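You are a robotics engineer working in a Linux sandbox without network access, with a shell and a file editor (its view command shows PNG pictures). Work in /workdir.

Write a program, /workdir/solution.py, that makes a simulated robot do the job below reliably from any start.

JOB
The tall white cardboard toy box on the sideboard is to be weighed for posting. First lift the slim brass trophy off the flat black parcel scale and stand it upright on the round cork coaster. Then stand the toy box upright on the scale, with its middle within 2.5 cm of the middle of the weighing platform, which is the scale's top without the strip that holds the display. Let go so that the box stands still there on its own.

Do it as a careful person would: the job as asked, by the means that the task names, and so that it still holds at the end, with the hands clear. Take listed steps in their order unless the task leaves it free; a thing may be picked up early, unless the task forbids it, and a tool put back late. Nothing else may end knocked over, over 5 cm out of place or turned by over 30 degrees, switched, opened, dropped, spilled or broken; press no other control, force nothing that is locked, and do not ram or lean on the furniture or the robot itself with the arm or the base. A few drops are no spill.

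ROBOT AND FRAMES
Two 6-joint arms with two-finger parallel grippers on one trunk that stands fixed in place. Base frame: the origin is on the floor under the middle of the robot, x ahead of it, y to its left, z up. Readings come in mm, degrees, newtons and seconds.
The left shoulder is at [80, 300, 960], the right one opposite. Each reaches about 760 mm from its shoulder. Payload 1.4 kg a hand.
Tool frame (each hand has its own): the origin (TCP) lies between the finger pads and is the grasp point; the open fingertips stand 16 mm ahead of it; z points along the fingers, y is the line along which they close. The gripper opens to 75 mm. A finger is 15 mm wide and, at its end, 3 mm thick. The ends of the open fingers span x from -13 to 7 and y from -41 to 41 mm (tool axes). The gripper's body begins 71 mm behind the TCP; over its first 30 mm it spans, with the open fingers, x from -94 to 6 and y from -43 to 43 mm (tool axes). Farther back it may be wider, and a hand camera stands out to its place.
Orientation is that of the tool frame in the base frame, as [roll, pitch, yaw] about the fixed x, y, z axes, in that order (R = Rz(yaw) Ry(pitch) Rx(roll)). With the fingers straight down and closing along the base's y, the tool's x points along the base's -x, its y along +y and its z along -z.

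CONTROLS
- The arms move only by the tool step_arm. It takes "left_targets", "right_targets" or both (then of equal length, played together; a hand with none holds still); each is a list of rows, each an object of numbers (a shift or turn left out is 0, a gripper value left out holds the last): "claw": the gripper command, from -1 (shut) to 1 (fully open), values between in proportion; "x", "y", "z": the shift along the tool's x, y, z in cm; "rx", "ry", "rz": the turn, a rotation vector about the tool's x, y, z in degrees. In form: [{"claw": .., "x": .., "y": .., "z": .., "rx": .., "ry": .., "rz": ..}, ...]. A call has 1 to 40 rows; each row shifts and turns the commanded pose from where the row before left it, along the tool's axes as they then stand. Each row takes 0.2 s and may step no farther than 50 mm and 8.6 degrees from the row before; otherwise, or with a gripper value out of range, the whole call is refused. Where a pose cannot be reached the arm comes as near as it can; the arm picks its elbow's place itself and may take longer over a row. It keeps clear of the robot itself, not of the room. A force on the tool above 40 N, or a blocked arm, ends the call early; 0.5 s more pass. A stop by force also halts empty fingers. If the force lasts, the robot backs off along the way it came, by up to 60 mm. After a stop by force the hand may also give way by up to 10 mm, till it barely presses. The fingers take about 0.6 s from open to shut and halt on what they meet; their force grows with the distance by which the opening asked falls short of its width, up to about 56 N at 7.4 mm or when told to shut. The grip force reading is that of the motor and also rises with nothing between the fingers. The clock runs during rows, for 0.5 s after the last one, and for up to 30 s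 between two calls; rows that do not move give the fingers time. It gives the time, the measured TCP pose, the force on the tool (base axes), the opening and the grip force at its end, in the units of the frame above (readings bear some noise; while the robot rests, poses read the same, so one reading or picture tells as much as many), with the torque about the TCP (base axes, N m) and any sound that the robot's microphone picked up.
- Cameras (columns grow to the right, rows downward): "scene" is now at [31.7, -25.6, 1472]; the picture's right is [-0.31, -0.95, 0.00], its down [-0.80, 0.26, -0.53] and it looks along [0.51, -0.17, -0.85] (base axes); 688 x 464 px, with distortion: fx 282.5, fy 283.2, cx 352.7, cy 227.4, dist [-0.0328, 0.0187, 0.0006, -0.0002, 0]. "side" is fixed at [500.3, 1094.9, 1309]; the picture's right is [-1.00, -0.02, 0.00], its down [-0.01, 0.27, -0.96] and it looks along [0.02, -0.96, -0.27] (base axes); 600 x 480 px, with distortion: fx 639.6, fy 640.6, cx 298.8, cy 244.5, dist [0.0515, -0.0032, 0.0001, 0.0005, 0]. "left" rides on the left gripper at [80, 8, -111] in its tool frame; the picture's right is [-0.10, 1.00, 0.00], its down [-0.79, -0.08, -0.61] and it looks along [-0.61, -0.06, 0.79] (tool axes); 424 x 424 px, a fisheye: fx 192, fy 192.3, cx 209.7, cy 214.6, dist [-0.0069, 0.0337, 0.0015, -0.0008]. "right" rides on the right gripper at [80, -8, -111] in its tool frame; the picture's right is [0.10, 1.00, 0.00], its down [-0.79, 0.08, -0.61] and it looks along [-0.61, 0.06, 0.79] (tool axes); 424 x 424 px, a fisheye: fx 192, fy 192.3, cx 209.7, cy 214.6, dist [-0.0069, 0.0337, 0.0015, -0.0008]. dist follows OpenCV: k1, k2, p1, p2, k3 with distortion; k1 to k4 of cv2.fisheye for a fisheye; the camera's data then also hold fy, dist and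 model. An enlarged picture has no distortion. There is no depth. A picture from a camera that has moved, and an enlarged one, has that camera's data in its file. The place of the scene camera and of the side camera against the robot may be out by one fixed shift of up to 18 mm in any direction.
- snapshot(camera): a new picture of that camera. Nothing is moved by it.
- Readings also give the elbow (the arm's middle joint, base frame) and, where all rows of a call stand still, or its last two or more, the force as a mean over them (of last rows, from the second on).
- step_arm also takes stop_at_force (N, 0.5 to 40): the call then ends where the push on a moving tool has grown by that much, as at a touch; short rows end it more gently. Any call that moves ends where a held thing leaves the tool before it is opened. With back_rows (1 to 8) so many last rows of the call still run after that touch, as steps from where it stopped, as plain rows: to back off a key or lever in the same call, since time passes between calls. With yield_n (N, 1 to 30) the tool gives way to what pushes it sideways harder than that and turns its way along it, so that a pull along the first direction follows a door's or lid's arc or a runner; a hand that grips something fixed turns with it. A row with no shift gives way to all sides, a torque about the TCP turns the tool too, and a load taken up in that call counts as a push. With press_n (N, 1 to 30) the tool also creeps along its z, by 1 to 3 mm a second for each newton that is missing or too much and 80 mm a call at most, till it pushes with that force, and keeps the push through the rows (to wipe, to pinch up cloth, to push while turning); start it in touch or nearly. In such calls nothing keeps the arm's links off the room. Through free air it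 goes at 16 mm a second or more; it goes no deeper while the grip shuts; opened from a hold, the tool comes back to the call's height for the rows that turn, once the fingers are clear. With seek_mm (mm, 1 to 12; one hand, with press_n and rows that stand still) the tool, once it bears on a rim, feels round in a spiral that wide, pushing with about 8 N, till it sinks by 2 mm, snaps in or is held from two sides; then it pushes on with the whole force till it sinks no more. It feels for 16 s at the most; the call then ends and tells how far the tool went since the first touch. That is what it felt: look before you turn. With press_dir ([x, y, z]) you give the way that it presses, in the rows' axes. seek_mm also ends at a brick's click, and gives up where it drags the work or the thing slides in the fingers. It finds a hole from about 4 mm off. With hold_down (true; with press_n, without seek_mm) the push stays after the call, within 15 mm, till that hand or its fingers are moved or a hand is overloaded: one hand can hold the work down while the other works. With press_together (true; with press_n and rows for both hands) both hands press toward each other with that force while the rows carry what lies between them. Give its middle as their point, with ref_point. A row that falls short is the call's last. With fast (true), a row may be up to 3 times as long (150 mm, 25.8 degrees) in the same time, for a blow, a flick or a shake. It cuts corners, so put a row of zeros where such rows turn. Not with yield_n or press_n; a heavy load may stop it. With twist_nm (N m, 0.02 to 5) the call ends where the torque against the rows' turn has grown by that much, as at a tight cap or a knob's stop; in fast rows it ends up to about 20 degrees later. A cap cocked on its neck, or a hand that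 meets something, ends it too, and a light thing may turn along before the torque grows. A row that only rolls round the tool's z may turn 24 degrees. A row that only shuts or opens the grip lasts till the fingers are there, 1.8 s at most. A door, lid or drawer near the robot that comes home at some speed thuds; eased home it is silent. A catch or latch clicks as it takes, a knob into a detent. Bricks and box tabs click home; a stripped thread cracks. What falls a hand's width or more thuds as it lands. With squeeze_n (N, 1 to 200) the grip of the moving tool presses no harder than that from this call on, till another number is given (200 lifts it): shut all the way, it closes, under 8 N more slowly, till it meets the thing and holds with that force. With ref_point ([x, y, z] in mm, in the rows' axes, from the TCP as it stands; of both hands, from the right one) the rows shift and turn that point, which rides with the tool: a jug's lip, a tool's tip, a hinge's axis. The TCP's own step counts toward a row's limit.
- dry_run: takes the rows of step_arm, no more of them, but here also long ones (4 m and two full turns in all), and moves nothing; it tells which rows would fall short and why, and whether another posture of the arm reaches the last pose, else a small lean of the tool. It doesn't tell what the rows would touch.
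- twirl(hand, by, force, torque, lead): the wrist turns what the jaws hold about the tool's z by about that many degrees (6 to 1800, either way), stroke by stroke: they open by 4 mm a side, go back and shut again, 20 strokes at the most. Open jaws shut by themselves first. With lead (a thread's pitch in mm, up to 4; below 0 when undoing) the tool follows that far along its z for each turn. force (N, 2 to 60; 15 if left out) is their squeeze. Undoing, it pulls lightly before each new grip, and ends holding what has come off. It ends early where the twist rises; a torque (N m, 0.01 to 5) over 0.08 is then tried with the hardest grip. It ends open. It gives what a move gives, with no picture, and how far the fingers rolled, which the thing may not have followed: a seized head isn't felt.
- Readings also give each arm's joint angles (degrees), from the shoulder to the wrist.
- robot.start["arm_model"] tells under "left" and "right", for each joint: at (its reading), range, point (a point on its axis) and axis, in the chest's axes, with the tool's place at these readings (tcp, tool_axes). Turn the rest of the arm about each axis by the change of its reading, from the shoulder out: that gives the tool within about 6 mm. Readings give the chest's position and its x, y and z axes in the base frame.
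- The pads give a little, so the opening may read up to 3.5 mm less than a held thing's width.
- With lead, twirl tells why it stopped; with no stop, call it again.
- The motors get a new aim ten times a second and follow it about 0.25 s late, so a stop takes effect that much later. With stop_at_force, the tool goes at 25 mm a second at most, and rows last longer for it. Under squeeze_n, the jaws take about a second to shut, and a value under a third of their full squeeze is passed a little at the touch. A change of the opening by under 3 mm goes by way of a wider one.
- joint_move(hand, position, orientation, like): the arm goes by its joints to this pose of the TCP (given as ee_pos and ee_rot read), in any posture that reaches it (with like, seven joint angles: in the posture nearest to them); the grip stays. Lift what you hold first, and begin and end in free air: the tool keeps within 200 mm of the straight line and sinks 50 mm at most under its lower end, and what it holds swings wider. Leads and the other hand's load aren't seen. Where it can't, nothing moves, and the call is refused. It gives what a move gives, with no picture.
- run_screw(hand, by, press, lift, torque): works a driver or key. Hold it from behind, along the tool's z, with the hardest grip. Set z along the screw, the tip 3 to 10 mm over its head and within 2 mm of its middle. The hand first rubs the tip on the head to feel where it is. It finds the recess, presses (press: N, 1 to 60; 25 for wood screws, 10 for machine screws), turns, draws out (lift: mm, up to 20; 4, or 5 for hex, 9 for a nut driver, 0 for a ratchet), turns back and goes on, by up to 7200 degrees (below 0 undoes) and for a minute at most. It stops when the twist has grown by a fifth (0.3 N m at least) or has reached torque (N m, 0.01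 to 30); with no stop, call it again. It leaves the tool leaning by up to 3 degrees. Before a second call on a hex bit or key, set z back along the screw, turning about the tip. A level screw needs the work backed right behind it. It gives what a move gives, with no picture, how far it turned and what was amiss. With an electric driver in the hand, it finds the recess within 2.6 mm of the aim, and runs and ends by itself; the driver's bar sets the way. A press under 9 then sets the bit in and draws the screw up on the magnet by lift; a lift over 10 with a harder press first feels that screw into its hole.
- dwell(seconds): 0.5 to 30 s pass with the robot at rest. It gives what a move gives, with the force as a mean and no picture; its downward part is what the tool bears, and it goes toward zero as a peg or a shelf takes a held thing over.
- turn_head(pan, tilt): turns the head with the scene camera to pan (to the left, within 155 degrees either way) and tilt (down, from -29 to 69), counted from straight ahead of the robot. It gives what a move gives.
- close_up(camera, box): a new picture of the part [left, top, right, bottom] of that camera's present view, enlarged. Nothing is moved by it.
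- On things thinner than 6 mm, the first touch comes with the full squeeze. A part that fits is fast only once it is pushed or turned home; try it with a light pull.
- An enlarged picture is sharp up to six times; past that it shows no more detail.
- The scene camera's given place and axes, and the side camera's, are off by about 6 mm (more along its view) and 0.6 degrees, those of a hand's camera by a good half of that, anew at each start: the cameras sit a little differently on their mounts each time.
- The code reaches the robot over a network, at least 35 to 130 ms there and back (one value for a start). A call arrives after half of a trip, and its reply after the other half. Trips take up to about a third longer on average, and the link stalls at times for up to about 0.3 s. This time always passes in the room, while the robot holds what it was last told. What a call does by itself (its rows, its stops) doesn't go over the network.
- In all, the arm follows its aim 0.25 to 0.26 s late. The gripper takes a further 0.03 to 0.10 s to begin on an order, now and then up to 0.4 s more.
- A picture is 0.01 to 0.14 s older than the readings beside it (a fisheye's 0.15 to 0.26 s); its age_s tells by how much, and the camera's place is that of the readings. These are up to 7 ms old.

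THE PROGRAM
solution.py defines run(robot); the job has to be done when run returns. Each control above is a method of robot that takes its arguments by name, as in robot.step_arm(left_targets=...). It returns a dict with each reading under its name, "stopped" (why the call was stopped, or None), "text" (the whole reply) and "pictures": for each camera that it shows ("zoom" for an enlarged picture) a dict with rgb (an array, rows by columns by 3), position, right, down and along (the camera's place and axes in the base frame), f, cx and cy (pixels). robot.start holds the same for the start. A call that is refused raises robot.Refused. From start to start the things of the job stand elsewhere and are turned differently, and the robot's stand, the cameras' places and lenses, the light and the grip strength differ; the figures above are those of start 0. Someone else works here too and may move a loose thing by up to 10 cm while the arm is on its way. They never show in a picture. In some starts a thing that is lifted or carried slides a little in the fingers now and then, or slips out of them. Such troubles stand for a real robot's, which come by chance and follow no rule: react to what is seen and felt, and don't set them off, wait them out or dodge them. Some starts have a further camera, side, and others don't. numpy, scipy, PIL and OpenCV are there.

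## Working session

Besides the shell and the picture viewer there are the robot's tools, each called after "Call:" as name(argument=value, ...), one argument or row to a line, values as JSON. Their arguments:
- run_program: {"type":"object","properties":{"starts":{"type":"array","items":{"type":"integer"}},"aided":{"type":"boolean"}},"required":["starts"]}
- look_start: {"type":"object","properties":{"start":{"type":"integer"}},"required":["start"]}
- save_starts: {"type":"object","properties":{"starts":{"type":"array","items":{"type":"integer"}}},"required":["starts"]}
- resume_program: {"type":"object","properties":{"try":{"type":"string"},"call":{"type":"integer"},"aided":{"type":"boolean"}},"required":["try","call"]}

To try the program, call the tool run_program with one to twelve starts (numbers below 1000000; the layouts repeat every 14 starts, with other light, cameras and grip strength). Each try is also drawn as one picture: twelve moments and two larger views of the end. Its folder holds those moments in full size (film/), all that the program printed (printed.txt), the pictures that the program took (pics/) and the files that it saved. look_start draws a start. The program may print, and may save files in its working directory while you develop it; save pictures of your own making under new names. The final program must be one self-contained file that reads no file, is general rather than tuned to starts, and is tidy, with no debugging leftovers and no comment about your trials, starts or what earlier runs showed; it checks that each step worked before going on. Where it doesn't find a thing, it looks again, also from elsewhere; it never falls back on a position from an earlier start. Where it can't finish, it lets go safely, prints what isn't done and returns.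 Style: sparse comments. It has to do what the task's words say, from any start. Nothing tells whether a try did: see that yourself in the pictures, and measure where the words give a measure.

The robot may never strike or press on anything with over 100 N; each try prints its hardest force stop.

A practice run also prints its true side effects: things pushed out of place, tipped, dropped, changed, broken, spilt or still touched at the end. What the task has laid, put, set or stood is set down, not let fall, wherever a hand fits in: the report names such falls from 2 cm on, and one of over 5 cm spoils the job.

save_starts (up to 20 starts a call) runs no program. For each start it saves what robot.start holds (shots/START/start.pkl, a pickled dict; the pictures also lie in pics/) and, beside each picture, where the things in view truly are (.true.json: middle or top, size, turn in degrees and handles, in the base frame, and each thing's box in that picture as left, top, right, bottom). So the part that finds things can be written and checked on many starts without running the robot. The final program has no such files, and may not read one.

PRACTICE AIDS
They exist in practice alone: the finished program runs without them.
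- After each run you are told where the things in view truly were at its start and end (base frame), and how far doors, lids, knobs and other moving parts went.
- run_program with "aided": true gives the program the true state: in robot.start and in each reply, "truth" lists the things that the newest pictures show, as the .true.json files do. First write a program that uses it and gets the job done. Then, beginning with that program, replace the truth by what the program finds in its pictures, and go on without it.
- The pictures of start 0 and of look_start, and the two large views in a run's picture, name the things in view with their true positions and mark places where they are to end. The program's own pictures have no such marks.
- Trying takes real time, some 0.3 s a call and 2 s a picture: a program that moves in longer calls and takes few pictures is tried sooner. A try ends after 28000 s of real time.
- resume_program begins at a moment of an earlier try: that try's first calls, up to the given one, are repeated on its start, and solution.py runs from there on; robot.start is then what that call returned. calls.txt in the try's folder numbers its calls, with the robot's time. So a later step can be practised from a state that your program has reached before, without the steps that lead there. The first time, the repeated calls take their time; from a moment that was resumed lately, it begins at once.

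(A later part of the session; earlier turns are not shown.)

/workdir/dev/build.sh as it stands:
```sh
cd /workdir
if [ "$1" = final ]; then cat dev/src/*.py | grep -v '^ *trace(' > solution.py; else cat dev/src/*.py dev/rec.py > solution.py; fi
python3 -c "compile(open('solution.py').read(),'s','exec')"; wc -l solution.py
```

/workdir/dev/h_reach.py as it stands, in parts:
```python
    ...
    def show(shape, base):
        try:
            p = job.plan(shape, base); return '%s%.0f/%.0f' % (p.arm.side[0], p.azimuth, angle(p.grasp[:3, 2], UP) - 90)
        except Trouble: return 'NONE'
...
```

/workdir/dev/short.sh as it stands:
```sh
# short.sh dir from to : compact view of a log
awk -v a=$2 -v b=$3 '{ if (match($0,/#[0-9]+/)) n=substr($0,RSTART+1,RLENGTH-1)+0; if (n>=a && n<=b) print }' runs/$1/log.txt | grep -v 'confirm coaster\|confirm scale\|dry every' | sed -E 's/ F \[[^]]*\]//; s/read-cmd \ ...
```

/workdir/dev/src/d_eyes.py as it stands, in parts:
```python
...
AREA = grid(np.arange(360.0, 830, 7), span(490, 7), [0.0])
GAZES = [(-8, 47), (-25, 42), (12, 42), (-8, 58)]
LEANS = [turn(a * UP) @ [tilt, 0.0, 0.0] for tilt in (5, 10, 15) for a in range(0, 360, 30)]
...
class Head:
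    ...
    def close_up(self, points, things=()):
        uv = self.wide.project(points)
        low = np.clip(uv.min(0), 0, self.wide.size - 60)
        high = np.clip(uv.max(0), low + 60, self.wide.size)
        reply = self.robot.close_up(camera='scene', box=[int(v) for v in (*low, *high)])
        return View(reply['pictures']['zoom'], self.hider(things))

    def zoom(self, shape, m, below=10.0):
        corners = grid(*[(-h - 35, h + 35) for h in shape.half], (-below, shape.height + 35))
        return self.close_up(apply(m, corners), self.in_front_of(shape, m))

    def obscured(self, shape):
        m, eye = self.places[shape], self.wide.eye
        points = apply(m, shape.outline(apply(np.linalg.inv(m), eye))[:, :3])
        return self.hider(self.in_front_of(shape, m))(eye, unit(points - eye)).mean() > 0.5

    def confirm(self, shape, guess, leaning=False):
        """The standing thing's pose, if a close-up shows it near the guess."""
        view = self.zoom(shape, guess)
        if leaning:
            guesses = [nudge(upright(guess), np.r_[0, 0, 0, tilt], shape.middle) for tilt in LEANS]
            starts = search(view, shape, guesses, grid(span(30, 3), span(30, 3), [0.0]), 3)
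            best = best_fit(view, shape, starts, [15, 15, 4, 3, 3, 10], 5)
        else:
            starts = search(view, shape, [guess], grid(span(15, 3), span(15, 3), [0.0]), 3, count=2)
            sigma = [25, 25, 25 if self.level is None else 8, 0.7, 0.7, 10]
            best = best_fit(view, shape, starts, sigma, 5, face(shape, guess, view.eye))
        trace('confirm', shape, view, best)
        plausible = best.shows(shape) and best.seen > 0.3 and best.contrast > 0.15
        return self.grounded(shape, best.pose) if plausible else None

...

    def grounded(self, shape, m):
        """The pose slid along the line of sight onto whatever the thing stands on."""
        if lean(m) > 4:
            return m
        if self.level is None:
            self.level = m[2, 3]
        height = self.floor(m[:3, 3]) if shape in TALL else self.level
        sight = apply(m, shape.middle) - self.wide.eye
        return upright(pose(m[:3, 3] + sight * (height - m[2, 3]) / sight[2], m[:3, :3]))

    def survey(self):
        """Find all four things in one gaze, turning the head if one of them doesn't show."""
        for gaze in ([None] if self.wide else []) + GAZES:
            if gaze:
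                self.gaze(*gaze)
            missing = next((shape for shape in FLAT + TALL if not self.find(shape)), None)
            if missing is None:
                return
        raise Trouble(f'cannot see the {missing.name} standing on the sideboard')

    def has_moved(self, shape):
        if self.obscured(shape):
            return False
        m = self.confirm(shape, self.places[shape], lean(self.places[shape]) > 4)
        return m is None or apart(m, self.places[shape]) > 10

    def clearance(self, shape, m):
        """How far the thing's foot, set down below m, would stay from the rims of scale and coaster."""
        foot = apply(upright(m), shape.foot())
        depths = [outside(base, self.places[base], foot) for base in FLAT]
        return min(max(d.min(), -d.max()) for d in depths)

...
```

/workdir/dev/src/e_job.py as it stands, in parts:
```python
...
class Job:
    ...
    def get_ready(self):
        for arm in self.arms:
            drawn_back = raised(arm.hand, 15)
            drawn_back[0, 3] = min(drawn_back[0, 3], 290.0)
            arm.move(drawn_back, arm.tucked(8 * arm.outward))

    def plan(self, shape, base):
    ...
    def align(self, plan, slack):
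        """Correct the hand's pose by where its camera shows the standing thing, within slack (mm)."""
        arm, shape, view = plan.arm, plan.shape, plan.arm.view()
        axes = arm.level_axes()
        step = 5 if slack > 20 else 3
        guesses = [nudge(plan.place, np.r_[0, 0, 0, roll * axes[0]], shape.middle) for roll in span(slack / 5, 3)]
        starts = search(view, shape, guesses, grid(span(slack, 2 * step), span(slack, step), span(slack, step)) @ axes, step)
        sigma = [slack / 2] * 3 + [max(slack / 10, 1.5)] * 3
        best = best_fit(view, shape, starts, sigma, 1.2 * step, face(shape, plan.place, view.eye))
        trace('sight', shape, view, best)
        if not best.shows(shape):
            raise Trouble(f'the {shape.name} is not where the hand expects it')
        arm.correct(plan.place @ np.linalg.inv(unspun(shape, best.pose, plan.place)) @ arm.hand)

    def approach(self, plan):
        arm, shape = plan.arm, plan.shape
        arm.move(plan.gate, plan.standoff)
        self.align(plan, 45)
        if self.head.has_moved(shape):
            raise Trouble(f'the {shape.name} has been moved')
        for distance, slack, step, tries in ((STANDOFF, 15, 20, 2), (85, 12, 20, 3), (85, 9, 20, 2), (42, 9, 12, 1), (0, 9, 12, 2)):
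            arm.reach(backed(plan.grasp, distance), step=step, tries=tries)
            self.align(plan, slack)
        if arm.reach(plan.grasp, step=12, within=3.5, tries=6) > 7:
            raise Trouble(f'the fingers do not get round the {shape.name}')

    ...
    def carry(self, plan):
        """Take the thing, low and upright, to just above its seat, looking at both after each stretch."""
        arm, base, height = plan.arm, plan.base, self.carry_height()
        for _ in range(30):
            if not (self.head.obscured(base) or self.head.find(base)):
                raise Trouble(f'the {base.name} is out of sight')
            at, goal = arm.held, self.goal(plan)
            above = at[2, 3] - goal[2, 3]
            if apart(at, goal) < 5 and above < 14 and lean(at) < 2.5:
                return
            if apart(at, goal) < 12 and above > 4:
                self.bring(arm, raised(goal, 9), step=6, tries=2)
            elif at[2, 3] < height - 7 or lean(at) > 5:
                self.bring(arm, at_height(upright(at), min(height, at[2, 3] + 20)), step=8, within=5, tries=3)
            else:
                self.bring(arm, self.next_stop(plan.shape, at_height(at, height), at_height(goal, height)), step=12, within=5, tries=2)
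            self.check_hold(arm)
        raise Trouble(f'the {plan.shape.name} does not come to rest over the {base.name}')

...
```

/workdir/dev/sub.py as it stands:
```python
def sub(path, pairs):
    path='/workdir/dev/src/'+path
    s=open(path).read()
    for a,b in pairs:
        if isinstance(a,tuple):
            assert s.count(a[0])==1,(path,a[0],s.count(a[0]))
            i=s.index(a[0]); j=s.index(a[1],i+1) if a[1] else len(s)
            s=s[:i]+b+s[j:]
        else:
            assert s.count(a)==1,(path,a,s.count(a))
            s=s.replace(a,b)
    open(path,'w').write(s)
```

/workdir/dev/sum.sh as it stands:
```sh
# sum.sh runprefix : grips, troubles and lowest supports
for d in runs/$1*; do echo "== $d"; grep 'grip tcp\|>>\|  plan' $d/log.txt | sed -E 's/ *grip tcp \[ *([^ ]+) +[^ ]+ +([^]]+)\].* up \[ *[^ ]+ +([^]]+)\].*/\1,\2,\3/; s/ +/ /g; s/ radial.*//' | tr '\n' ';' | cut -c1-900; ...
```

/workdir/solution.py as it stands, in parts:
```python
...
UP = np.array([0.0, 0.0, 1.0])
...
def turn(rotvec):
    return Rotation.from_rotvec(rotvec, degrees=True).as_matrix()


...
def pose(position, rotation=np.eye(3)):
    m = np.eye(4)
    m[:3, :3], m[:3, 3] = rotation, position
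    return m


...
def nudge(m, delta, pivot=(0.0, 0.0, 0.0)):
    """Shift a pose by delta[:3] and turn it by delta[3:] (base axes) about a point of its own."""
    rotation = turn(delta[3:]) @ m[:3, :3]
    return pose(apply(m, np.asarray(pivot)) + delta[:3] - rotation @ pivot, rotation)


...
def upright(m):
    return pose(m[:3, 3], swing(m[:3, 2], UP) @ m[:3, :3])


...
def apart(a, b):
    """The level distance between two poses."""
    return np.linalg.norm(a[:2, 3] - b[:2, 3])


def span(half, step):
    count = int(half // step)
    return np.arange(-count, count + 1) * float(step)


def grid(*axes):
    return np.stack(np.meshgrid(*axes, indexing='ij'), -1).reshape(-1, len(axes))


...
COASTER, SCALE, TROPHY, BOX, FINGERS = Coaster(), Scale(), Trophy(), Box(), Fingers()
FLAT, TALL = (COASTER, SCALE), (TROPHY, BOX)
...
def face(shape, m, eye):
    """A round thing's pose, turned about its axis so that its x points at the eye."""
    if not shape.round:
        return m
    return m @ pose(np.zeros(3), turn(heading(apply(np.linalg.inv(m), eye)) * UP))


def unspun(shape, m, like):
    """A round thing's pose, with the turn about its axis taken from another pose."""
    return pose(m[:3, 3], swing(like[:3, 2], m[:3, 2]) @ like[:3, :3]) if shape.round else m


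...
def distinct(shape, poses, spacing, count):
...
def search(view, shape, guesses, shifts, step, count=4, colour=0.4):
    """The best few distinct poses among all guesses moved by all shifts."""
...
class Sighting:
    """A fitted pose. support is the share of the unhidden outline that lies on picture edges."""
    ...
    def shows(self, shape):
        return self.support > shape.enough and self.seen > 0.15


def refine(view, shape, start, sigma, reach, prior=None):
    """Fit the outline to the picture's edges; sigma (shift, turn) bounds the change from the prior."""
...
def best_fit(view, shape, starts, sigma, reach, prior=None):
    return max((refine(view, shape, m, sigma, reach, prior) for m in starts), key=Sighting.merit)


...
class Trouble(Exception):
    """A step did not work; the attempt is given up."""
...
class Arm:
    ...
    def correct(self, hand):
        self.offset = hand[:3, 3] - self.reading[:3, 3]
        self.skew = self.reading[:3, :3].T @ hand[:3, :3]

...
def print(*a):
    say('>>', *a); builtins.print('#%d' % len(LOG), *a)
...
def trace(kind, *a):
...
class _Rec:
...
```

Call:
run_program(
  starts=[15,16,17,18],
  aided=true,
)

```text
start 15: the program ran to its end; ended at 134 s after 140 calls; force stops 0; side effects: none; picture: runs/014_start15/film.png
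truly, at the start (base frame, mm): brass trophy middle [598.0, -80.0, 949.0], turned -90.0 degrees; coaster top [472.0, 136.0, 840.0], turned -16.0 degrees; toy robot box middle [570.0, -260.0, 958.0], turned 0.0 degrees; parcel scale pan top [598.0, -80.0, 852.0], turned -90.0 degrees; wooden souvenir block middle [500.0, 389.0, 897.0], turned -90.0 degrees; coaster middle [472.0, 136.0, 837.0], turned -16.0 degrees; keepsake chest drawer middle [637.0, 238.0, 857.0], slid to 0.0 (shut 0.0, open 90.0); parcel scale tare button middle [494.0, -135.0, 854.0], slid to -0.0 (shut 0.0, open 2.0); sideboard drawer middle [541.0, 158.0, 736.0], slid to 0.0 (shut 0.0, open 195.0); keepsake chest middle [657.0, 238.0, 890.0], turned -90.0 degrees; keepsake chest lid middle [655.0, 238.0, 954.0], turned to -0.0 degrees (shut 0.0, open 92.0); camera middle [635.0, 194.0, 1011.0], turned -90.0 degrees; forest picture block middle [545.0, 597.0, 874.0], turned -90.0 degrees; parcel scale middle [580.0, -80.0, 843.0], turned -90.0 degrees; model ship middle [602.0, 680.0, 1036.0], turned -90.0 degrees; right light bar button middle [672.0, -493.0, 956.0], slid to -0.0 (shut 0.0, open 3.0)
truly, at the end (base frame, mm): brass trophy middle [474.0, 137.0, 937.0], turned -60.0 degrees; coaster top [472.0, 136.0, 840.0], turned -16.0 degrees; toy robot box middle [599.0, -80.0, 976.0], turned 22.0 degrees; parcel scale pan top [598.0, -80.0, 852.0], turned -90.0 degrees; wooden souvenir block middle [500.0, 389.0, 897.0], turned -90.0 degrees; parcel scale tare button middle [494.0, -135.0, 854.0], slid to -0.0 (shut 0.0, open 2.0); coaster middle [472.0, 136.0, 837.0], turned -16.0 degrees; keepsake chest lid middle [655.0, 238.0, 954.0], turned to -0.0 degrees (shut 0.0, open 92.0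); camera middle [635.0, 194.0, 1011.0], turned -90.0 degrees; keepsake chest drawer middle [637.0, 238.0, 857.0], slid to 0.0 (shut 0.0, open 90.0); forest picture block middle [545.0, 597.0, 874.0], turned -90.0 degrees; keepsake chest middle [657.0, 238.0, 890.0], turned -90.0 degrees; right light bar button middle [672.0, -493.0, 956.0], slid to -0.0 (shut 0.0, open 3.0); parcel scale middle [580.0, -80.0, 843.0], turned -90.0 degrees; sideboard drawer middle [541.0, 158.0, 736.0], slid to 0.0 (shut 0.0, open 195.0); model ship middle [602.0, 680.0, 1036.0], turned -90.0 degrees
truly, parts that move: keepsake chest drawer slides from 0 (shut) to 90 (open) mm: 0 at the start, 0 to 0 on the way, 0 at the end; parcel scale tare button slides from 0 (shut) to 2 (open) mm: -0 at the start, -0 to -0 on the way, -0 at the end; sideboard drawer slides from 0 (shut) to 195 (open) mm: 0 at the start, 0 to 0 on the way, 0 at the end; keepsake chest lid turns from 0 (shut) to 92 (open) degrees: -0 at the start, -0 to -0 on the way, -0 at the end; right light bar button slides from 0 (shut) to 3 (open) mm: -0 at the start, -0 to -0 on the way, -0 at the end
#140 Done: the trophy stands on the coaster and the toy box on the scale.
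#140 cpu 29

start 16: the program ran to its end; ended at 135 s after 142 calls; force stops 0; side effects: none; picture: runs/014_start16/film.png
truly, at the start (base frame, mm): brass trophy middle [598.0, -80.0, 949.0], turned -90.0 degrees; coaster top [505.0, 138.0, 840.0], turned 95.0 degrees; toy robot box middle [570.0, -260.0, 958.0], turned 0.0 degrees; parcel scale pan top [598.0, -80.0, 852.0], turned -90.0 degrees; wooden souvenir block middle [500.0, 389.0, 897.0], turned -90.0 degrees; coaster middle [505.0, 138.0, 837.0], turned 95.0 degrees; keepsake chest drawer middle [637.0, 238.0, 857.0], slid to 0.0 (shut 0.0, open 90.0); parcel scale tare button middle [494.0, -135.0, 854.0], slid to -0.0 (shut 0.0, open 2.0); sideboard drawer middle [541.0, 158.0, 736.0], slid to 0.0 (shut 0.0, open 195.0); keepsake chest lid middle [655.0, 238.0, 954.0], turned to -0.0 degrees (shut 0.0, open 92.0); keepsake chest middle [657.0, 238.0, 890.0], turned -90.0 degrees; camera middle [635.0, 194.0, 1011.0], turned -90.0 degrees; forest picture block middle [545.0, 597.0, 874.0], turned -90.0 degrees; parcel scale middle [580.0, -80.0, 843.0], turned -90.0 degrees; model ship middle [602.0, 680.0, 1036.0], turned -90.0 degrees; right light bar button middle [672.0, -493.0, 956.0], slid to -0.0 (shut 0.0, open 3.0)
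truly, at the end (base frame, mm): brass trophy middle [505.0, 138.0, 937.0], turned -63.0 degrees; coaster top [505.0, 138.0, 840.0], turned 95.0 degrees; toy robot box middle [601.0, -79.0, 976.0], turned 22.0 degrees; parcel scale pan top [598.0, -80.0, 852.0], turned -90.0 degrees; wooden souvenir block middle [500.0, 389.0, 897.0], turned -90.0 degrees; parcel scale tare button middle [494.0, -135.0, 854.0], slid to -0.0 (shut 0.0, open 2.0); coaster middle [505.0, 138.0, 837.0], turned 95.0 degrees; keepsake chest lid middle [655.0, 238.0, 954.0], turned to -0.0 degrees (shut 0.0, open 92.0); camera middle [635.0, 194.0, 1011.0], turned -90.0 degrees; keepsake chest drawer middle [637.0, 238.0, 857.0], slid to 0.0 (shut 0.0, open 90.0); forest picture block middle [545.0, 597.0, 874.0], turned -90.0 degrees; keepsake chest middle [657.0, 238.0, 890.0], turned -90.0 degrees; right light bar button middle [672.0, -493.0, 956.0], slid to -0.0 (shut 0.0, open 3.0); sideboard drawer middle [541.0, 158.0, 736.0], slid to 0.0 (shut 0.0, open 195.0); parcel scale middle [580.0, -80.0, 843.0], turned -90.0 degrees; model ship middle [602.0, 680.0, 1036.0], turned -90.0 degrees
truly, parts that move: keepsake chest drawer slides from 0 (shut) to 90 (open) mm: 0 at the start, 0 to 0 on the way, 0 at the end; parcel scale tare button slides from 0 (shut) to 2 (open) mm: -0 at the start, -0 to -0 on the way, -0 at the end; sideboard drawer slides from 0 (shut) to 195 (open) mm: 0 at the start, 0 to 0 on the way, 0 at the end; keepsake chest lid turns from 0 (shut) to 92 (open) degrees: -0 at the start, -0 to -0 on the way, -0 at the end; right light bar button slides from 0 (shut) to 3 (open) mm: -0 at the start, -0 to -0 on the way, -0 at the end
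#142 Done: the trophy stands on the coaster and the toy box on the scale.
#142 cpu 29

start 17: the program ran to its end; ended at 122 s after 129 calls; force stops 0; side effects: none; picture: runs/014_start17/film.png
truly, at the start (base frame, mm): brass trophy middle [598.0, -130.0, 949.0], turned -90.0 degrees; coaster top [477.0, 70.0, 840.0], turned -71.0 degrees; toy robot box middle [570.0, -310.0, 958.0], turned 0.0 degrees; parcel scale pan top [598.0, -130.0, 852.0], turned -90.0 degrees; wooden souvenir block middle [501.0, 339.0, 897.0], turned -89.0 degrees; parcel scale tare button middle [494.0, -185.0, 854.0], slid to -0.0 (shut 0.0, open 2.0); coaster middle [477.0, 70.0, 837.0], turned -71.0 degrees; keepsake chest drawer middle [637.0, 188.0, 857.0], slid to 0.0 (shut 0.0, open 90.0); sideboard drawer middle [541.0, 108.0, 736.0], slid to 0.0 (shut 0.0, open 195.0); keepsake chest middle [657.0, 188.0, 890.0], turned -90.0 degrees; keepsake chest lid middle [655.0, 188.0, 954.0], turned to -0.0 degrees (shut 0.0, open 92.0); forest picture block middle [545.0, 547.0, 874.0], turned -90.0 degrees; camera middle [635.0, 144.0, 1011.0], turned -90.0 degrees; parcel scale middle [580.0, -130.0, 843.0], turned -90.0 degrees; model ship middle [602.0, 630.0, 1036.0], turned -90.0 degrees; right light bar button middle [672.0, -543.0, 956.0], slid to -0.0 (shut 0.0, open 3.0)
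truly, at the end (base frame, mm): brass trophy middle [479.0, 72.0, 937.0], turned -65.0 degrees; coaster top [477.0, 70.0, 840.0], turned -71.0 degrees; toy robot box middle [601.0, -132.0, 976.0], turned 18.0 degrees; parcel scale pan top [598.0, -130.0, 852.0], turned -90.0 degrees; wooden souvenir block middle [501.0, 339.0, 897.0], turned -89.0 degrees; parcel scale tare button middle [494.0, -185.0, 854.0], slid to -0.0 (shut 0.0, open 2.0); forest picture block middle [545.0, 547.0, 874.0], turned -90.0 degrees; coaster middle [477.0, 70.0, 837.0], turned -71.0 degrees; keepsake chest lid middle [655.0, 188.0, 954.0], turned to -0.0 degrees (shut 0.0, open 92.0); parcel scale middle [580.0, -130.0, 843.0], turned -90.0 degrees; keepsake chest drawer middle [637.0, 188.0, 857.0], slid to 0.0 (shut 0.0, open 90.0); model ship middle [602.0, 630.0, 1036.0], turned -90.0 degrees; camera middle [635.0, 144.0, 1011.0], turned -90.0 degrees; keepsake chest middle [657.0, 188.0, 890.0], turned -90.0 degrees; sideboard drawer middle [541.0, 108.0, 736.0], slid to 0.0 (shut 0.0, open 195.0); right light bar button middle [672.0, -543.0, 956.0], slid to -0.0 (shut 0.0, open 3.0)
truly, parts that move: parcel scale tare button slides from 0 (shut) to 2 (open) mm: -0 at the start, -0 to -0 on the way, -0 at the end; keepsake chest drawer slides from 0 (shut) to 90 (open) mm: 0 at the start, 0 to 0 on the way, 0 at the end; sideboard drawer slides from 0 (shut) to 195 (open) mm: 0 at the start, 0 to 0 on the way, 0 at the end; keepsake chest lid turns from 0 (shut) to 92 (open) degrees: -0 at the start, -0 to -0 on the way, -0 at the end; right light bar button slides from 0 (shut) to 3 (open) mm: -0 at the start, -0 to -0 on the way, -0 at the end
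#129 Done: the trophy stands on the coaster and the toy box on the scale.
#129 cpu 27

start 18: the program ran to its end; ended at 142 s after 138 calls; force stops 0; side effects: none; picture: runs/014_start18/film.png
truly, at the start (base frame, mm): brass trophy middle [598.0, -130.0, 949.0], turned -90.0 degrees; coaster top [493.0, 61.0, 840.0], turned -109.0 degrees; toy robot box middle [570.0, -310.0, 958.0], turned 0.0 degrees; parcel scale pan top [598.0, -130.0, 852.0], turned -90.0 degrees; wooden souvenir block middle [500.0, 339.0, 897.0], turned -90.0 degrees; parcel scale tare button middle [494.0, -185.0, 854.0], slid to -0.0 (shut 0.0, open 2.0); coaster middle [493.0, 61.0, 837.0], turned -109.0 degrees; keepsake chest drawer middle [637.0, 188.0, 857.0], slid to 0.0 (shut 0.0, open 90.0); sideboard drawer middle [541.0, 108.0, 736.0], slid to 0.0 (shut 0.0, open 195.0); keepsake chest middle [657.0, 188.0, 890.0], turned -90.0 degrees; keepsake chest lid middle [655.0, 188.0, 954.0], turned to -0.0 degrees (shut 0.0, open 92.0); forest picture block middle [545.0, 547.0, 874.0], turned -90.0 degrees; camera middle [635.0, 144.0, 1011.0], turned -90.0 degrees; parcel scale middle [580.0, -130.0, 843.0], turned -90.0 degrees; model ship middle [602.0, 630.0, 1036.0], turned -90.0 degrees; right light bar button middle [672.0, -543.0, 956.0], slid to -0.0 (shut 0.0, open 3.0)
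truly, at the end (base frame, mm): brass trophy middle [495.0, 62.0, 937.0], turned -68.0 degrees; coaster top [493.0, 61.0, 840.0], turned -110.0 degrees; toy robot box middle [600.0, -129.0, 976.0], turned 20.0 degrees; parcel scale pan top [598.0, -130.0, 852.0], turned -90.0 degrees; wooden souvenir block middle [500.0, 339.0, 897.0], turned -90.0 degrees; parcel scale tare button middle [494.0, -185.0, 854.0], slid to -0.0 (shut 0.0, open 2.0); forest picture block middle [545.0, 547.0, 874.0], turned -90.0 degrees; parcel scale middle [580.0, -130.0, 843.0], turned -90.0 degrees; keepsake chest lid middle [655.0, 188.0, 954.0], turned to -0.0 degrees (shut 0.0, open 92.0); coaster middle [493.0, 61.0, 837.0], turned -110.0 degrees; model ship middle [602.0, 630.0, 1036.0], turned -90.0 degrees; keepsake chest drawer middle [637.0, 188.0, 857.0], slid to 0.0 (shut 0.0, open 90.0); camera middle [635.0, 144.0, 1011.0], turned -90.0 degrees; keepsake chest middle [657.0, 188.0, 890.0], turned -90.0 degrees; sideboard drawer middle [541.0, 108.0, 736.0], slid to 0.0 (shut 0.0, open 195.0)
truly, parts that move: parcel scale tare button slides from 0 (shut) to 2 (open) mm: -0 at the start, -0 to -0 on the way, -0 at the end; keepsake chest drawer slides from 0 (shut) to 90 (open) mm: 0 at the start, 0 to 0 on the way, 0 at the end; sideboard drawer slides from 0 (shut) to 195 (open) mm: 0 at the start, 0 to 0 on the way, 0 at the end; keepsake chest lid turns from 0 (shut) to 92 (open) degrees: -0 at the start, -0 to -0 on the way, -0 at the end; right light bar button slides from 0 (shut) to 3 (open) mm: -0 at the start, -0 to -0 on the way, -0 at the end
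#138 Done: the trophy stands on the coaster and the toy box on the scale.
#138 cpu 28
```

View /workdir/runs/014_start18/film.png

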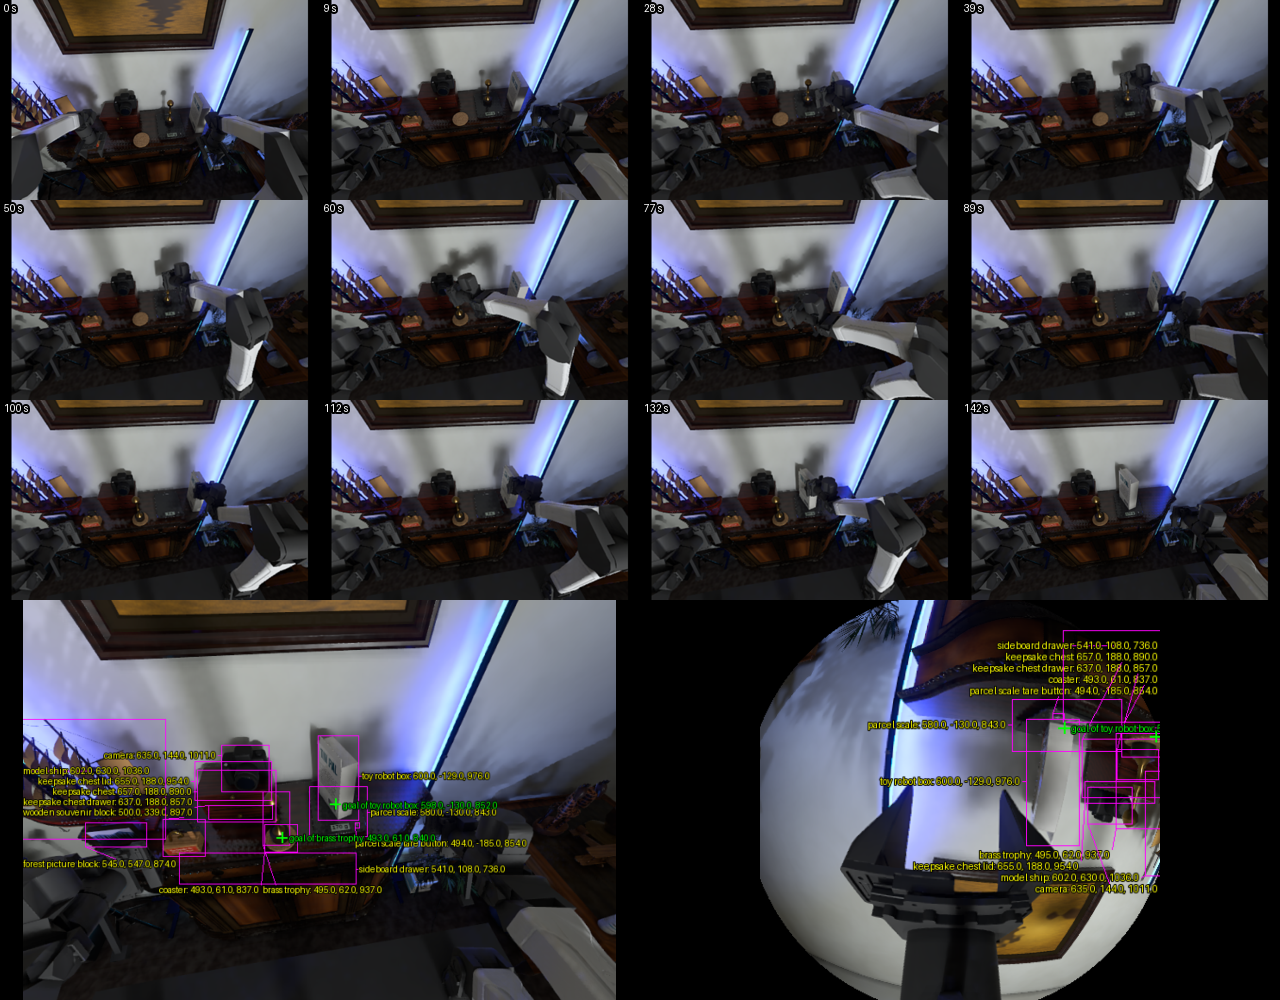

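```bash
cd /workdir; sh dev/sum.sh 014; sh dev/short.sh 014_start18 0 200 | head -150
```

```text
== runs/014_start15
 plan right trophy az 16;9.5,155. ,-20.6;7.6,154.1,-22.8;8.2,154.3,-23.4;8.4,154.2,-23.1;8.1,154.2,-23.3;8.3,154.3,-23.4;8.2,154.2,-23.3; plan right toy box az -1;-23.4,147.3,-8.3;-23.5,147.6,-9. ;-23.3,147.7,-9.2;-23.2,147.7,-9.3;-24.1,147.6,-9. ;-24.1,147.5,-8.8;-24.2,147.4,-8.7;-24.1,147.4,-8.7;>> Done: the trophy stands on the coaster and the toy box on the scale.;>> cpu 29;

== runs/014_start16
 plan right trophy az 17;8.,154.9,-19.4;5.9,153.8,-20.7;6.4,154. ,-21.2;6.1,153.5,-20.5;6.3,153.8,-20.9;6.9,154.1,-21.4; plan right toy box az 0;-23.4,145. ,-8.8;-23.1,145.2,-9.1;-23.,145.2,-9.1;-22.5,145.3,-9.5;-23.2,145.3,-9.3;-23.1,145.2,-9.2;-23.1,145.1,-9. ;-23.,145.1,-9. ;-23.,145.1,-8.8;>> Done: the trophy stands on the coaster and the toy box on the scale.;>> cpu 29;

== runs/014_start17
 plan right trophy az 18;9.7,155.2,-20.5;7.8,154.2,-22.4;8.5,154.6,-23.2;8.,154.2,-22.6;7.8,154.3,-22.7;5.7,155.5,-22.4; plan right toy box az -0;-23.6,145.1,-8.3;-23.8,145.2,-8.3;-23.8,145.2,-8.3;-22.6,145.3,-8.7;-23.1,145.3,-8.6;-23.6,145.2,-8.3;-23.4,145.1,-8.2;>> Done: the trophy stands on the coaster and the toy box on the scale.;>> cpu 27;

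== runs/014_start18
 plan right trophy az 19;10.1,153.7,-20.2;8.6,152.8,-21.9;9.,153.1,-22.7;8.7,152.6,-22.1;9.2,152.6,-22.3;9.2,152.5,-22.4; plan right toy box az 0;-24.,144.4,-8.3;-24.3,144.5,-8.6;-24.3,144.5,-8.6;-22.9,144.7,-9.1;-23.8,144.7,-8.9;-23.5,144.7,-8.9;-22.5,144.8,-9.2;-22.3,144.8,-9.4;>> Done: the trophy stands on the coaster and the toy box on the scale.;>> cpu 28;

#1 t2.8 r n11 hand [ 341.6 -339.9 1000.3] rc 0.3 w 74.9 g 0
#2 t6.3 l n14 hand [ 342.6 339.3 1002.3] rc 2.3 w 75.1 g 0
 #6 candidates coaster [0.94 1.00 0.71 [-12.3 11.8 15.8] tilt 0.0/0] [0.93 1.00 0.71 [479. 72.]] [0.92 1.00 0.72 [483. 73.]] [0.91 1.00 0.72 [484. 73.]]
 #8 candidates scale [0.62 1.00 0.71 [-11.8 12.2 11. ] tilt 0.0/0] [0.47 1.00 0.16 [769. 193.]] [0.27 1.00 0.80 [ 713. -428.]] [0.25 1.00 0.79 [ 730. -443.]]
 #10 candidates trophy [0.57 1.00 0.80 [ 0.2 10.5 0.9] tilt 0.0/0] [0.16 1.00 0.65 [ 557. -111.]] [0.14 1.00 0.53 [372. 243.]] [0.18 1.00 0.31 [469. 53.]]
 #11 confirm trophy [0.61 1.00 0.80 [-3.5 10.8 4.7] tilt 0.3/0]
 #12 candidates toy box [0.76 1.00 0.25 [-9.4 13.2 10. ] tilt 0.0/0] [0.75 1.00 0.25 [ 560. -297.]] [0.75 1.00 0.25 [ 560. -296.]] [0.73 1.00 0.25 [ 561. -297.]]
 #13 confirm toy box [0.84 1.00 0.25 [-7.3 11.6 7.4] tilt 0.4/0]
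 miss trophy [ 104.1 -190. ]
 miss toy box [ -27.9 -178.2]
 plan right trophy az 19 radial 19 [ 594.5 -114.6 1018. ] pitch 20
#15 t25.9 r n12 hand [ 468. -158.6 1014.9] rc -3.1 w 74.9 g 0
 mount 0.98 [-3.3 -0. -2. ]
 #16 sight trophy [0.60 1.00 0.80 [ 6. -1.6 -2.5] tilt 2.8/0]
 #17 confirm trophy [0.69 0.53 0.80 [-7.4 11.6 8.7] tilt 0.3/0]
#18 t28.1 r n3 hand [ 467.7 -157.2 1015.5] rc -2.5 w 74.9 g 0
#19 t29.1 r n2 hand [ 471.2 -157.2 1016.8] rc -3.3 w 74.9 g 0
 #20 sight trophy [0.66 1.00 0.80 [-10.1 12. 11.7] tilt 0.2/0]
#21 t30.9 r n4 hand [ 514. -144.3 1018.2] rc -1.9 w 74.9 g 0
 #22 sight trophy [0.68 1.00 0.80 [-12.9 16.8 12.7] tilt 0.1/0]
#23 t32.2 r n2 hand [ 515.6 -144.9 1018.2] rc -1.9 w 74.9 g 0
#24 t33.3 r n2 hand [ 515. -142.5 1018.9] rc -1. w 74.9 g 0
 #25 sight trophy [0.69 1.00 0.79 [-11.7 14.6 12.2] tilt 0.1/0]
#26 t35.1 r n5 hand [ 555. -128. 1021.4] rc 1.5 w 74.9 g 0
 #27 sight trophy [0.67 1.00 0.80 [-12.8 16.1 11.9] tilt 0.2/0]
#28 t37.0 r n5 hand [ 595.2 -116.1 1019.9] rc 2.7 w 74.9 g 0
#29 t38.1 r n2 hand [ 595. -115.2 1018.8] rc 3. w 74.9 g 0
 #30 sight trophy [0.68 0.90 0.80 [-13. 15.3 13. ] tilt 0.1/0]
#31 t39.4 r n2 hand [ 596. -113.9 1017.5] rc 1.8 w 74.9 g 0
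#32 t42.2 r n3 hand [ 596.1 -113.9 1017.6] rc 1.9 w 38.4 g 34
 #34 sight trophy [0.70 0.79 0.80 [-11.4 13. 11.9] tilt 0.2/0]
 #34 watch trophy [0.60 0.57 0.00 [-10. 12.5 11.9] tilt 0.2/0]
 grip tcp [ 10.1 -0.3 153.7] lat 0.2 up [ 0.1 -20.2]
#36 t44.7 r n3 hand [ 593.8 -116. 1017.7] rc -13.7 w 38.4 g 34 b[594, -131, 950] t1
#37 t46.0 r n3 hand [ 593.4 -115.9 1018.7] rc -25.5 w 38.4 g 34 b[594, -130, 950] t1
#38 t47.3 r n3 hand [ 594. -115.2 1019.9] rc -36.3 w 38.4 g 34 b[594, -129, 951] t1
 #40 sight trophy [0.68 0.80 0.80 [-9.1 11.1 13.2] tilt 0.9/1]
 #40 watch trophy [0.63 0.60 0.00 [-9.5 12.2 13.4] tilt 1.9/1]
 grip tcp [ 8.6 -0.4 152.8] lat 0.3 up [ 0.3 -21.9]
#42 t49.8 r n3 hand [ 593.2 -112.4 1020. ] rc -46.4 w 38.4 g 34 b[593, -128, 950] t0
#43 t51.0 r n3 hand [ 592. -113.4 1032.2] rc -44.5 w 38.4 g 34 b[593, -129, 962] t1
 #45 sight trophy [0.71 0.80 0.80 [-9.2 13.1 14. ] tilt 0.5/1]
 #45 watch trophy [0.60 0.61 0.00 [-9.6 12.8 13.6] tilt 0.1/1]
 grip tcp [ 9. -0.3 153.1] lat 0.2 up [ 0.2 -22.7]
#47 t55.4 r n12 hand [ 520.2 -13.8 1032. ] rc -45.1 w 38.4 g 34 b[523, -31, 962] t2
 #49 sight trophy [0.61 0.79 0.80 [-10.8 11.4 14.5] tilt 1.8/2]
 #49 watch trophy [0.59 0.44 0.00 [-8.9 11.1 13.8] tilt 1.4/2]
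 grip tcp [ 8.7 -0.4 152.6] lat 0.4 up [ 0.2 -22.1]
#51 t59.3 r n10 hand [ 490.6 73.2 1039.3] rc -37.2 w 38.4 g 34 b[496, 55, 969] t4
#52 t60.3 r n2 hand [ 488.7 76.9 1034. ] rc -37.2 w 38.4 g 34 b[492, 60, 964] t2
 #54 sight trophy [0.60 0.79 0.80 [-9.8 10.3 14.4] tilt 1.0/2]
 #54 watch trophy [0.62 0.40 0.00 [-9.1 11. 13.7] tilt 1.0/2]
 grip tcp [ 9.2 -0.5 152.6] lat 0.4 up [ 0.4 -22.3]
#56 t63.3 r n5 hand [ 490.7 79.4 1020.1] rc -32.1 w 38.4 g 34 b[494, 61, 951] t2
#57 t64.3 r n2 hand [ 490. 78.9 1015.7] rc -31.3 w 38.4 g 34 b[492, 61, 946] t1
 #59 sight trophy [0.61 0.79 0.80 [-9. 12.1 14.2] tilt 0.5/1]
 #59 watch trophy [0.64 0.38 0.00 [-9. 12.5 13.6] tilt 0.5/1]
 grip tcp [ 9.2 -0.7 152.5] lat 0.6 up [ 0.6 -22.4]
#61 t67.1 r n4 hand [ 490.4 79.3 1006.8] rc -28.1 w 38.4 g 34 b[492, 62, 938] t2
#62 t69.9 r n11 hand [ 491.7 79.4 1004.9] rc 5.7 w 38.4 g 34 b[493, 62, 938] t1
#63 t71.2 r n3 hand [ 492. 80.4 1004.6] rc 10.4 w 38.3 g 35 b[494, 63, 938] t1
#64 t72.6 r n3 hand [ 493. 80.9 1002.8] rc 8.6 w 48.8 g 0
#65 t74.1 r n3 hand [ 492.2 81.2 1002. ] rc 7.8 w 74.8 g 0
#66 t76.7 r n10 hand [ 395.6 -2.1 1000.6] rc -1.4 w 74.8 g 0
#67 t80.4 r n15 hand [ 340.4 -338.3 993.7] rc -6.3 w 74.8 g 0
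 #70 confirm trophy [0.58 1.00 0.80 [-8.1 11.8 10.7] tilt 0.2/0]
 #71 confirm toy box [0.84 1.00 0.25 [-7.3 11.6 7.4] tilt 0.4/0]
 miss trophy [2.9 1. ]
 miss toy box [ -27.9 -178.2]
 plan right toy box az 0 radial 0 [ 534.2 -295.7 991. ] pitch 8
#73 t83.3 r n6 hand [ 404.6 -296.4 993.6] rc 2.6 w 74.8 g 0
 #74 sight toy box [0.80 1.00 0.25 [ 3.1 -0.2 -4.9] tilt 3.7/0]
 #75 confirm toy box [0.80 0.91 0.25 [-7.2 11.5 7.3] tilt 0.4/0]
#76 t85.2 r n3 hand [ 403.5 -296. 988.4] rc -2.7 w 74.8 g 0
#77 t86.3 r n2 hand [ 403.5 -296.1 988.7] rc -4.5 w 74.8 g 0
 #78 sight toy box [0.73 1.00 0.25 [-7.9 13.3 12.1] tilt 0.2/0]
#79 t88.0 r n4 hand [ 447.4 -296.6 988.7] rc -4.5 w 74.8 g 0
#80 t89.1 r n2 hand [ 450. -296.2 992.4] rc -2.7 w 74.8 g 0
 #81 sight toy box [0.78 1.00 0.25 [-10.2 19.4 8.6] tilt 0.5/0]
#82 t90.3 r n2 hand [ 449.7 -296.4 994. ] rc -1. w 74.8 g 0
#83 t91.4 r n2 hand [ 450.3 -296.2 991.8] rc -0.9 w 74.8 g 0
 #84 sight toy box [0.78 1.00 0.25 [-11.4 14.1 11.1] tilt 0.4/0]
#85 t93.3 r n5 hand [ 493.1 -295.5 991.9] rc -0.8 w 74.8 g 0
 #86 sight toy box [0.69 0.80 0.13 [-11.6 16.9 13. ] tilt 0.3/0]
#87 t95.2 r n5 hand [ 535. -295.3 994.4] rc 1.8 w 74.8 g 0
#88 t96.3 r n2 hand [ 535.2 -295. 991.2] rc 1.3 w 74.8 g 0
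 #89 sight toy box [0.85 0.29 -0.35 [-11.4 16.6 11. ] tilt 0.0/0]
#90 t97.5 r n2 hand [ 535.8 -296. 991.5] rc 1.6 w 74.8 g 0
#91 t100.4 r n3 hand [ 535.8 -297. 990.4] rc 0.5 w 51.6 g 17
 #93 sight toy box [0.92 0.29 -0.35 [-10.1 13.2 11. ] tilt 0.7/1]
 #93 watch toy box [0.77 0.65 0.25 [-8.3 11.5 8.1] tilt 0.6/1]
 grip tcp [-24. -2.5 144.4] lat 2.5 up [ 0.7 -8.3]
#95 t103.1 r n4 hand [ 537.1 -299.5 991.5] rc -15. w 51.6 g 16 t[569, -308, 961] t2
#96 t104.3 r n3 hand [ 535.7 -299. 993.6] rc -25.7 w 51.6 g 17 t[567, -306, 962] t3
#97 t105.6 r n3 hand [ 537.2 -299.3 999.6] rc -30.9 w 51.6 g 17 t[569, -306, 968] t2
 #99 sight toy box [0.88 0.29 -0.35 [-8.1 9.4 9.5] tilt 1.5/2]
 #99 watch toy box [0.78 0.67 0.25 [-8.3 11.5 7.5] tilt 2.0/2]
 grip tcp [-24.3 -2.5 144.5] lat 2.6 up [ 0.6 -8.6]
#101 t108.3 r n4 hand [ 534.9 -296.5 1020.6] rc -25.7 w 51.6 g 17 t[568, -307, 992] t1
 #103 sight toy box [0.94 0.29 -0.35 [-8.6 13.4 7.4] tilt 0.9/1]
 #103 watch toy box [0.80 0.66 0.25 [-8. 11.6 7.4] tilt 0.8/1]
 grip tcp [-24.3 -2.5 144.5] lat 2.6 up [ 0.6 -8.6]
#105 t111.3 r n5 hand [ 542.3 -256.9 1035.3] rc -18.3 w 51.6 g 17 t[575, -265, 1008] t2
#106 t112.3 r n2 hand [ 543.7 -254. 1026. ] rc -18.9 w 51.6 g 16 t[576, -262, 998] t1
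 #108 sight toy box [0.92 0.29 -0.19 [-9.1 12.3 6.8] tilt 1.3/1]
 #108 watch toy box [0.79 0.66 0.25 [-7.6 11.7 7.7] tilt 0.9/1]
 grip tcp [-22.9 -2. 144.7] lat 2.1 up [ 0.4 -9.1]
#110 t115.2 r n5 hand [ 552.4 -210.4 1025.8] rc -19.3 w 51.6 g 17 t[583, -217, 997] t1
 #112 sight toy box [0.72 0.29 -0.04 [-7.3 12.5 7.3] tilt 0.5/1]
 #112 watch toy box [0.84 0.65 0.25 [-7.9 12.1 7.9] tilt 0.8/1]
 grip tcp [-23.8 -1.8 144.7] lat 1.9 up [ 0.1 -8.9]
#114 t118.2 r n5 hand [ 559.3 -169.7 1026.3] rc -18.8 w 51.6 g 17 t[590, -174, 996] t1
 #116 sight toy box [0.89 0.29 0.24 [-8.2 11.7 8.8] tilt 1.1/1]
 #116 watch toy box [0.82 0.66 0.25 [-8.7 12.2 9.2] tilt 1.1/1]
 grip tcp [-23.5 -1.9 144.7] lat 2.0 up [ 0.2 -8.9]
#118 t121.2 r n5 hand [ 565.8 -128.9 1027.5] rc -17.7 w 51.6 g 17 t[597, -133, 996] t1
 #120 sight toy box [0.88 0.29 0.20 [-10.1 12.7 10. ] tilt 1.1/1]
 #120 watch toy box [0.81 0.66 0.25 [-9.4 12.1 10.4] tilt 1.1/1]
 grip tcp [-22.5 -1.7 144.8] lat 1.8 up [ 0. -9.2]
#122 t123.7 r n3 hand [ 567.6 -128.9 1020.5] rc -17.8 w 51.6 g 17 t[598, -132, 989] t1
#123 t124.8 r n2 hand [ 568.2 -127.4 1021.3] rc -14.9 w 51.6 g 17 t[599, -131, 989] t1
 #125 sight toy box [0.81 0.29 0.19 [-10. 12.2 10.6] tilt 0.7/1]
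 #125 watch toy box [0.83 0.65 0.25 [-10. 11.9 10.5] tilt 0.7/1]
 grip tcp [-22.3 -1.6 144.8] lat 1.8 up [ 0. -9.4]
#127 t127.8 r n5 hand [ 566.9 -126.4 1008.1] rc -13.4 w 51.6 g 17 t[597, -129, 977] t1
#128 t129.6 r n6 hand [ 567.1 -127.4 1007.2] rc 2.4 w 51.6 g 16 t[598, -129, 976] t0
#129 t130.9 r n3 hand [ 567.6 -126.6 1006.7] rc 6.9 w 51.6 g 16 t[598, -129, 976] t0
#130 t132.1 r n3 hand [ 569.5 -126. 1006.5] rc 11.7 w 51.4 g 17 t[600, -128, 976] t0
#131 t133.6 r n3 hand [ 569.6 -126. 1002.7] rc 7.9 w 61.3 g 0
#132 t135.1 r n3 hand [ 569.3 -125.9 1002.2] rc 7.4 w 74.5 g 0
#133 t137.8 r n10 hand [ 449.9 -166.2 1004.5] rc 2.3 w 74.5 g 0
#134 t140.6 r n11 hand [ 340.5 -338.9 993.6] rc -6.4 w 74.5 g 0
 #137 confirm trophy [0.59 1.00 0.80 [-8.3 11.8 10.8] tilt 0.3/0]
 #138 confirm toy box [0.84 1.00 0.25 [-9.6 12. 10.1] tilt 0.3/0]
 miss trophy [3.1 1. ]
 miss toy box [2.2 1.5]
>> Done: the trophy stands on the coaster and the toy box on the scale.
>> cpu 28
```

```bash
cd /workdir; mkdir -p dev/old/v3; cp dev/src/*.py dev/old/v3/; cat > /tmp/e.py <<'EOF'
import sys; sys.path.insert(0,'/workdir/dev')
from sub import sub
sub('d_eyes.py',[
(("    def confirm(self, shape, guess, leaning=False):","    def grounded(self, shape, m):"),
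'''    def inspect(self, shape, guess, leaning=False):
        """The best fit of the standing thing near the guess, in a close-up."""
        view = self.zoom(shape, guess)
        guesses = [nudge(upright(guess), np.r_[0, 0, 0, tilt], shape.middle) for tilt in LEANS] if leaning else [guess]
        starts = search(view, shape, guesses, grid(span(30, 3), span(30, 3), [0.0]), 3, count=3)
        if leaning:
            best = best_fit(view, shape, starts, [15, 15, 4, 3, 3, 10], 5)
        else:
            sigma = [25, 25, 25 if self.level is None else 8, 0.7, 0.7, 10]
            best = best_fit(view, shape, starts, sigma, 5, face(shape, guess, view.eye))
        trace('confirm', shape, view, best)
        return best

    def candidates(self, shape, area, arm=None):
        """The likeliest places within the area, as the head or that arm's camera shows them."""
        levels = np.arange(700.0, 1000, 45) if self.level is None else [self.level + 9 * (shape in TALL)]
        yaws = [0.0] if shape.round else np.arange(-90.0, 90, 12) if shape is BOX else np.arange(-180.0, 180, 9)
        low, high = area.min(0) - max(shape.half), area.max(0) + max(shape.half)
        corners = grid((low[0], high[0]), (low[1], high[1]), np.mean(levels) + np.array([0.0, shape.height]))
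        view = arm.view() if arm else self.close_up(corners)
        starts = search(view, shape, [pose(z * UP, turn(yaw * UP)) for z in levels for yaw in yaws], area, 7, count=12)
        if shape is BOX:
            starts += [m @ pose(np.zeros(3), turn(180 * UP)) for m in starts]
        sigma = [25, 25, 40 if self.level is None else 8, 0.1, 0.1, 10]
        fits = sorted((refine(view, shape, m, sigma, 10) for m in starts), key=Sighting.merit, reverse=True)
        trace('candidates', shape, view, *fits[:4])
        return distinct(shape, [fit.pose for fit in fits], 15, 3)

    def sightings(self, shape, area, arms):
        if shape in self.places:
            yield self.inspect(shape, self.places[shape])
        for arm in [None, *arms]:
            guesses = self.candidates(shape, area, arm)
            for leaning, guess in itertools.product([False, True] if shape in TALL else [False], guesses):
                yield self.inspect(shape, guess, leaning)

    def find(self, shape, area=AREA, arms=()):
        """Look for a standing thing where it was last seen, then all over the area, then from the arms."""
        for fit in self.sightings(shape, area, arms):
            if fit.shows(shape) and fit.seen > 0.3 and fit.contrast > 0.15:
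                self.places[shape] = self.grounded(shape, fit.pose)
                return True
        return False

    def follow(self, shape):
        """Renew the place of a thing that may have been moved a little."""
        near = np.linalg.norm(AREA[:, :2] - self.places[shape][:2, 3], axis=1) < 140
        if not (self.obscured(shape) or self.find(shape, AREA[near])):
            raise Trouble(f'the {shape.name} is out of sight')

'''),
(("    def survey(self):","    def clearance(self, shape, m):"),
'''    def survey(self):
        """Find all four things in one gaze, turning the head if one of them doesn't show."""
        for gaze in ([None] if self.wide else []) + GAZES:
            if gaze:
                self.gaze(*gaze)
            missing = next((shape for shape in FLAT + TALL if not self.find(shape, arms=self.arms)), None)
            if missing is None:
                return
        raise Trouble(f'cannot see the {missing.name} standing on the sideboard')

    def check_unmoved(self, shape):
        if not self.obscured(shape):
            fit = self.inspect(shape, self.places[shape])
            if not fit.shows(shape) or apart(self.grounded(shape, fit.pose), self.places[shape]) > 10:
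                raise Trouble(f'the {shape.name} has been moved')

'''),
])
sub('e_job.py',[
("""        arm.correct(plan.place @ np.linalg.inv(unspun(shape, best.pose, plan.place)) @ arm.hand)
""","""        arm.correct(plan.place @ np.linalg.inv(unspun(shape, best.pose, plan.place)) @ arm.hand)
        self.head.check_unmoved(shape)
"""),
("""        if self.head.has_moved(shape):
            raise Trouble(f'the {shape.name} has been moved')
""",""),
("""            if not (self.head.obscured(base) or self.head.find(base)):
                raise Trouble(f'the {base.name} is out of sight')
""","""            self.head.follow(base)
"""),
])
EOF
python3 /tmp/e.py
cat > dev/h_false.py <<'EOF'
def run(robot):
    job = Job(_Rec(robot)); job.get_ready(); job.head.survey()
    H = job.head; home = dict(H.places)
    for shape in FLAT + TALL:
        far = np.linalg.norm(AREA[:, :2] - home[shape][:2, 3], axis=1) > 60
        out = []
        for leaning in (False, True)[:1 + (shape in TALL)]:
            for g in H.candidates(shape, AREA[far]):
                f = H.inspect(shape, g, leaning)
                out.append('%.2f/%.2f/%.2f@%d' % (f.support, f.seen, f.contrast, apart(f.pose, home[shape])))
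        hands = []
        for arm in job.arms:
            hands.append([int(apart(g, home[shape])) for g in H.candidates(shape, AREA, arm)])
        print(shape.name, *out, hands)
EOF
sh dev/build.sh; cat dev/h_false.py >> solution.py
```

```text
1103 solution.py
```

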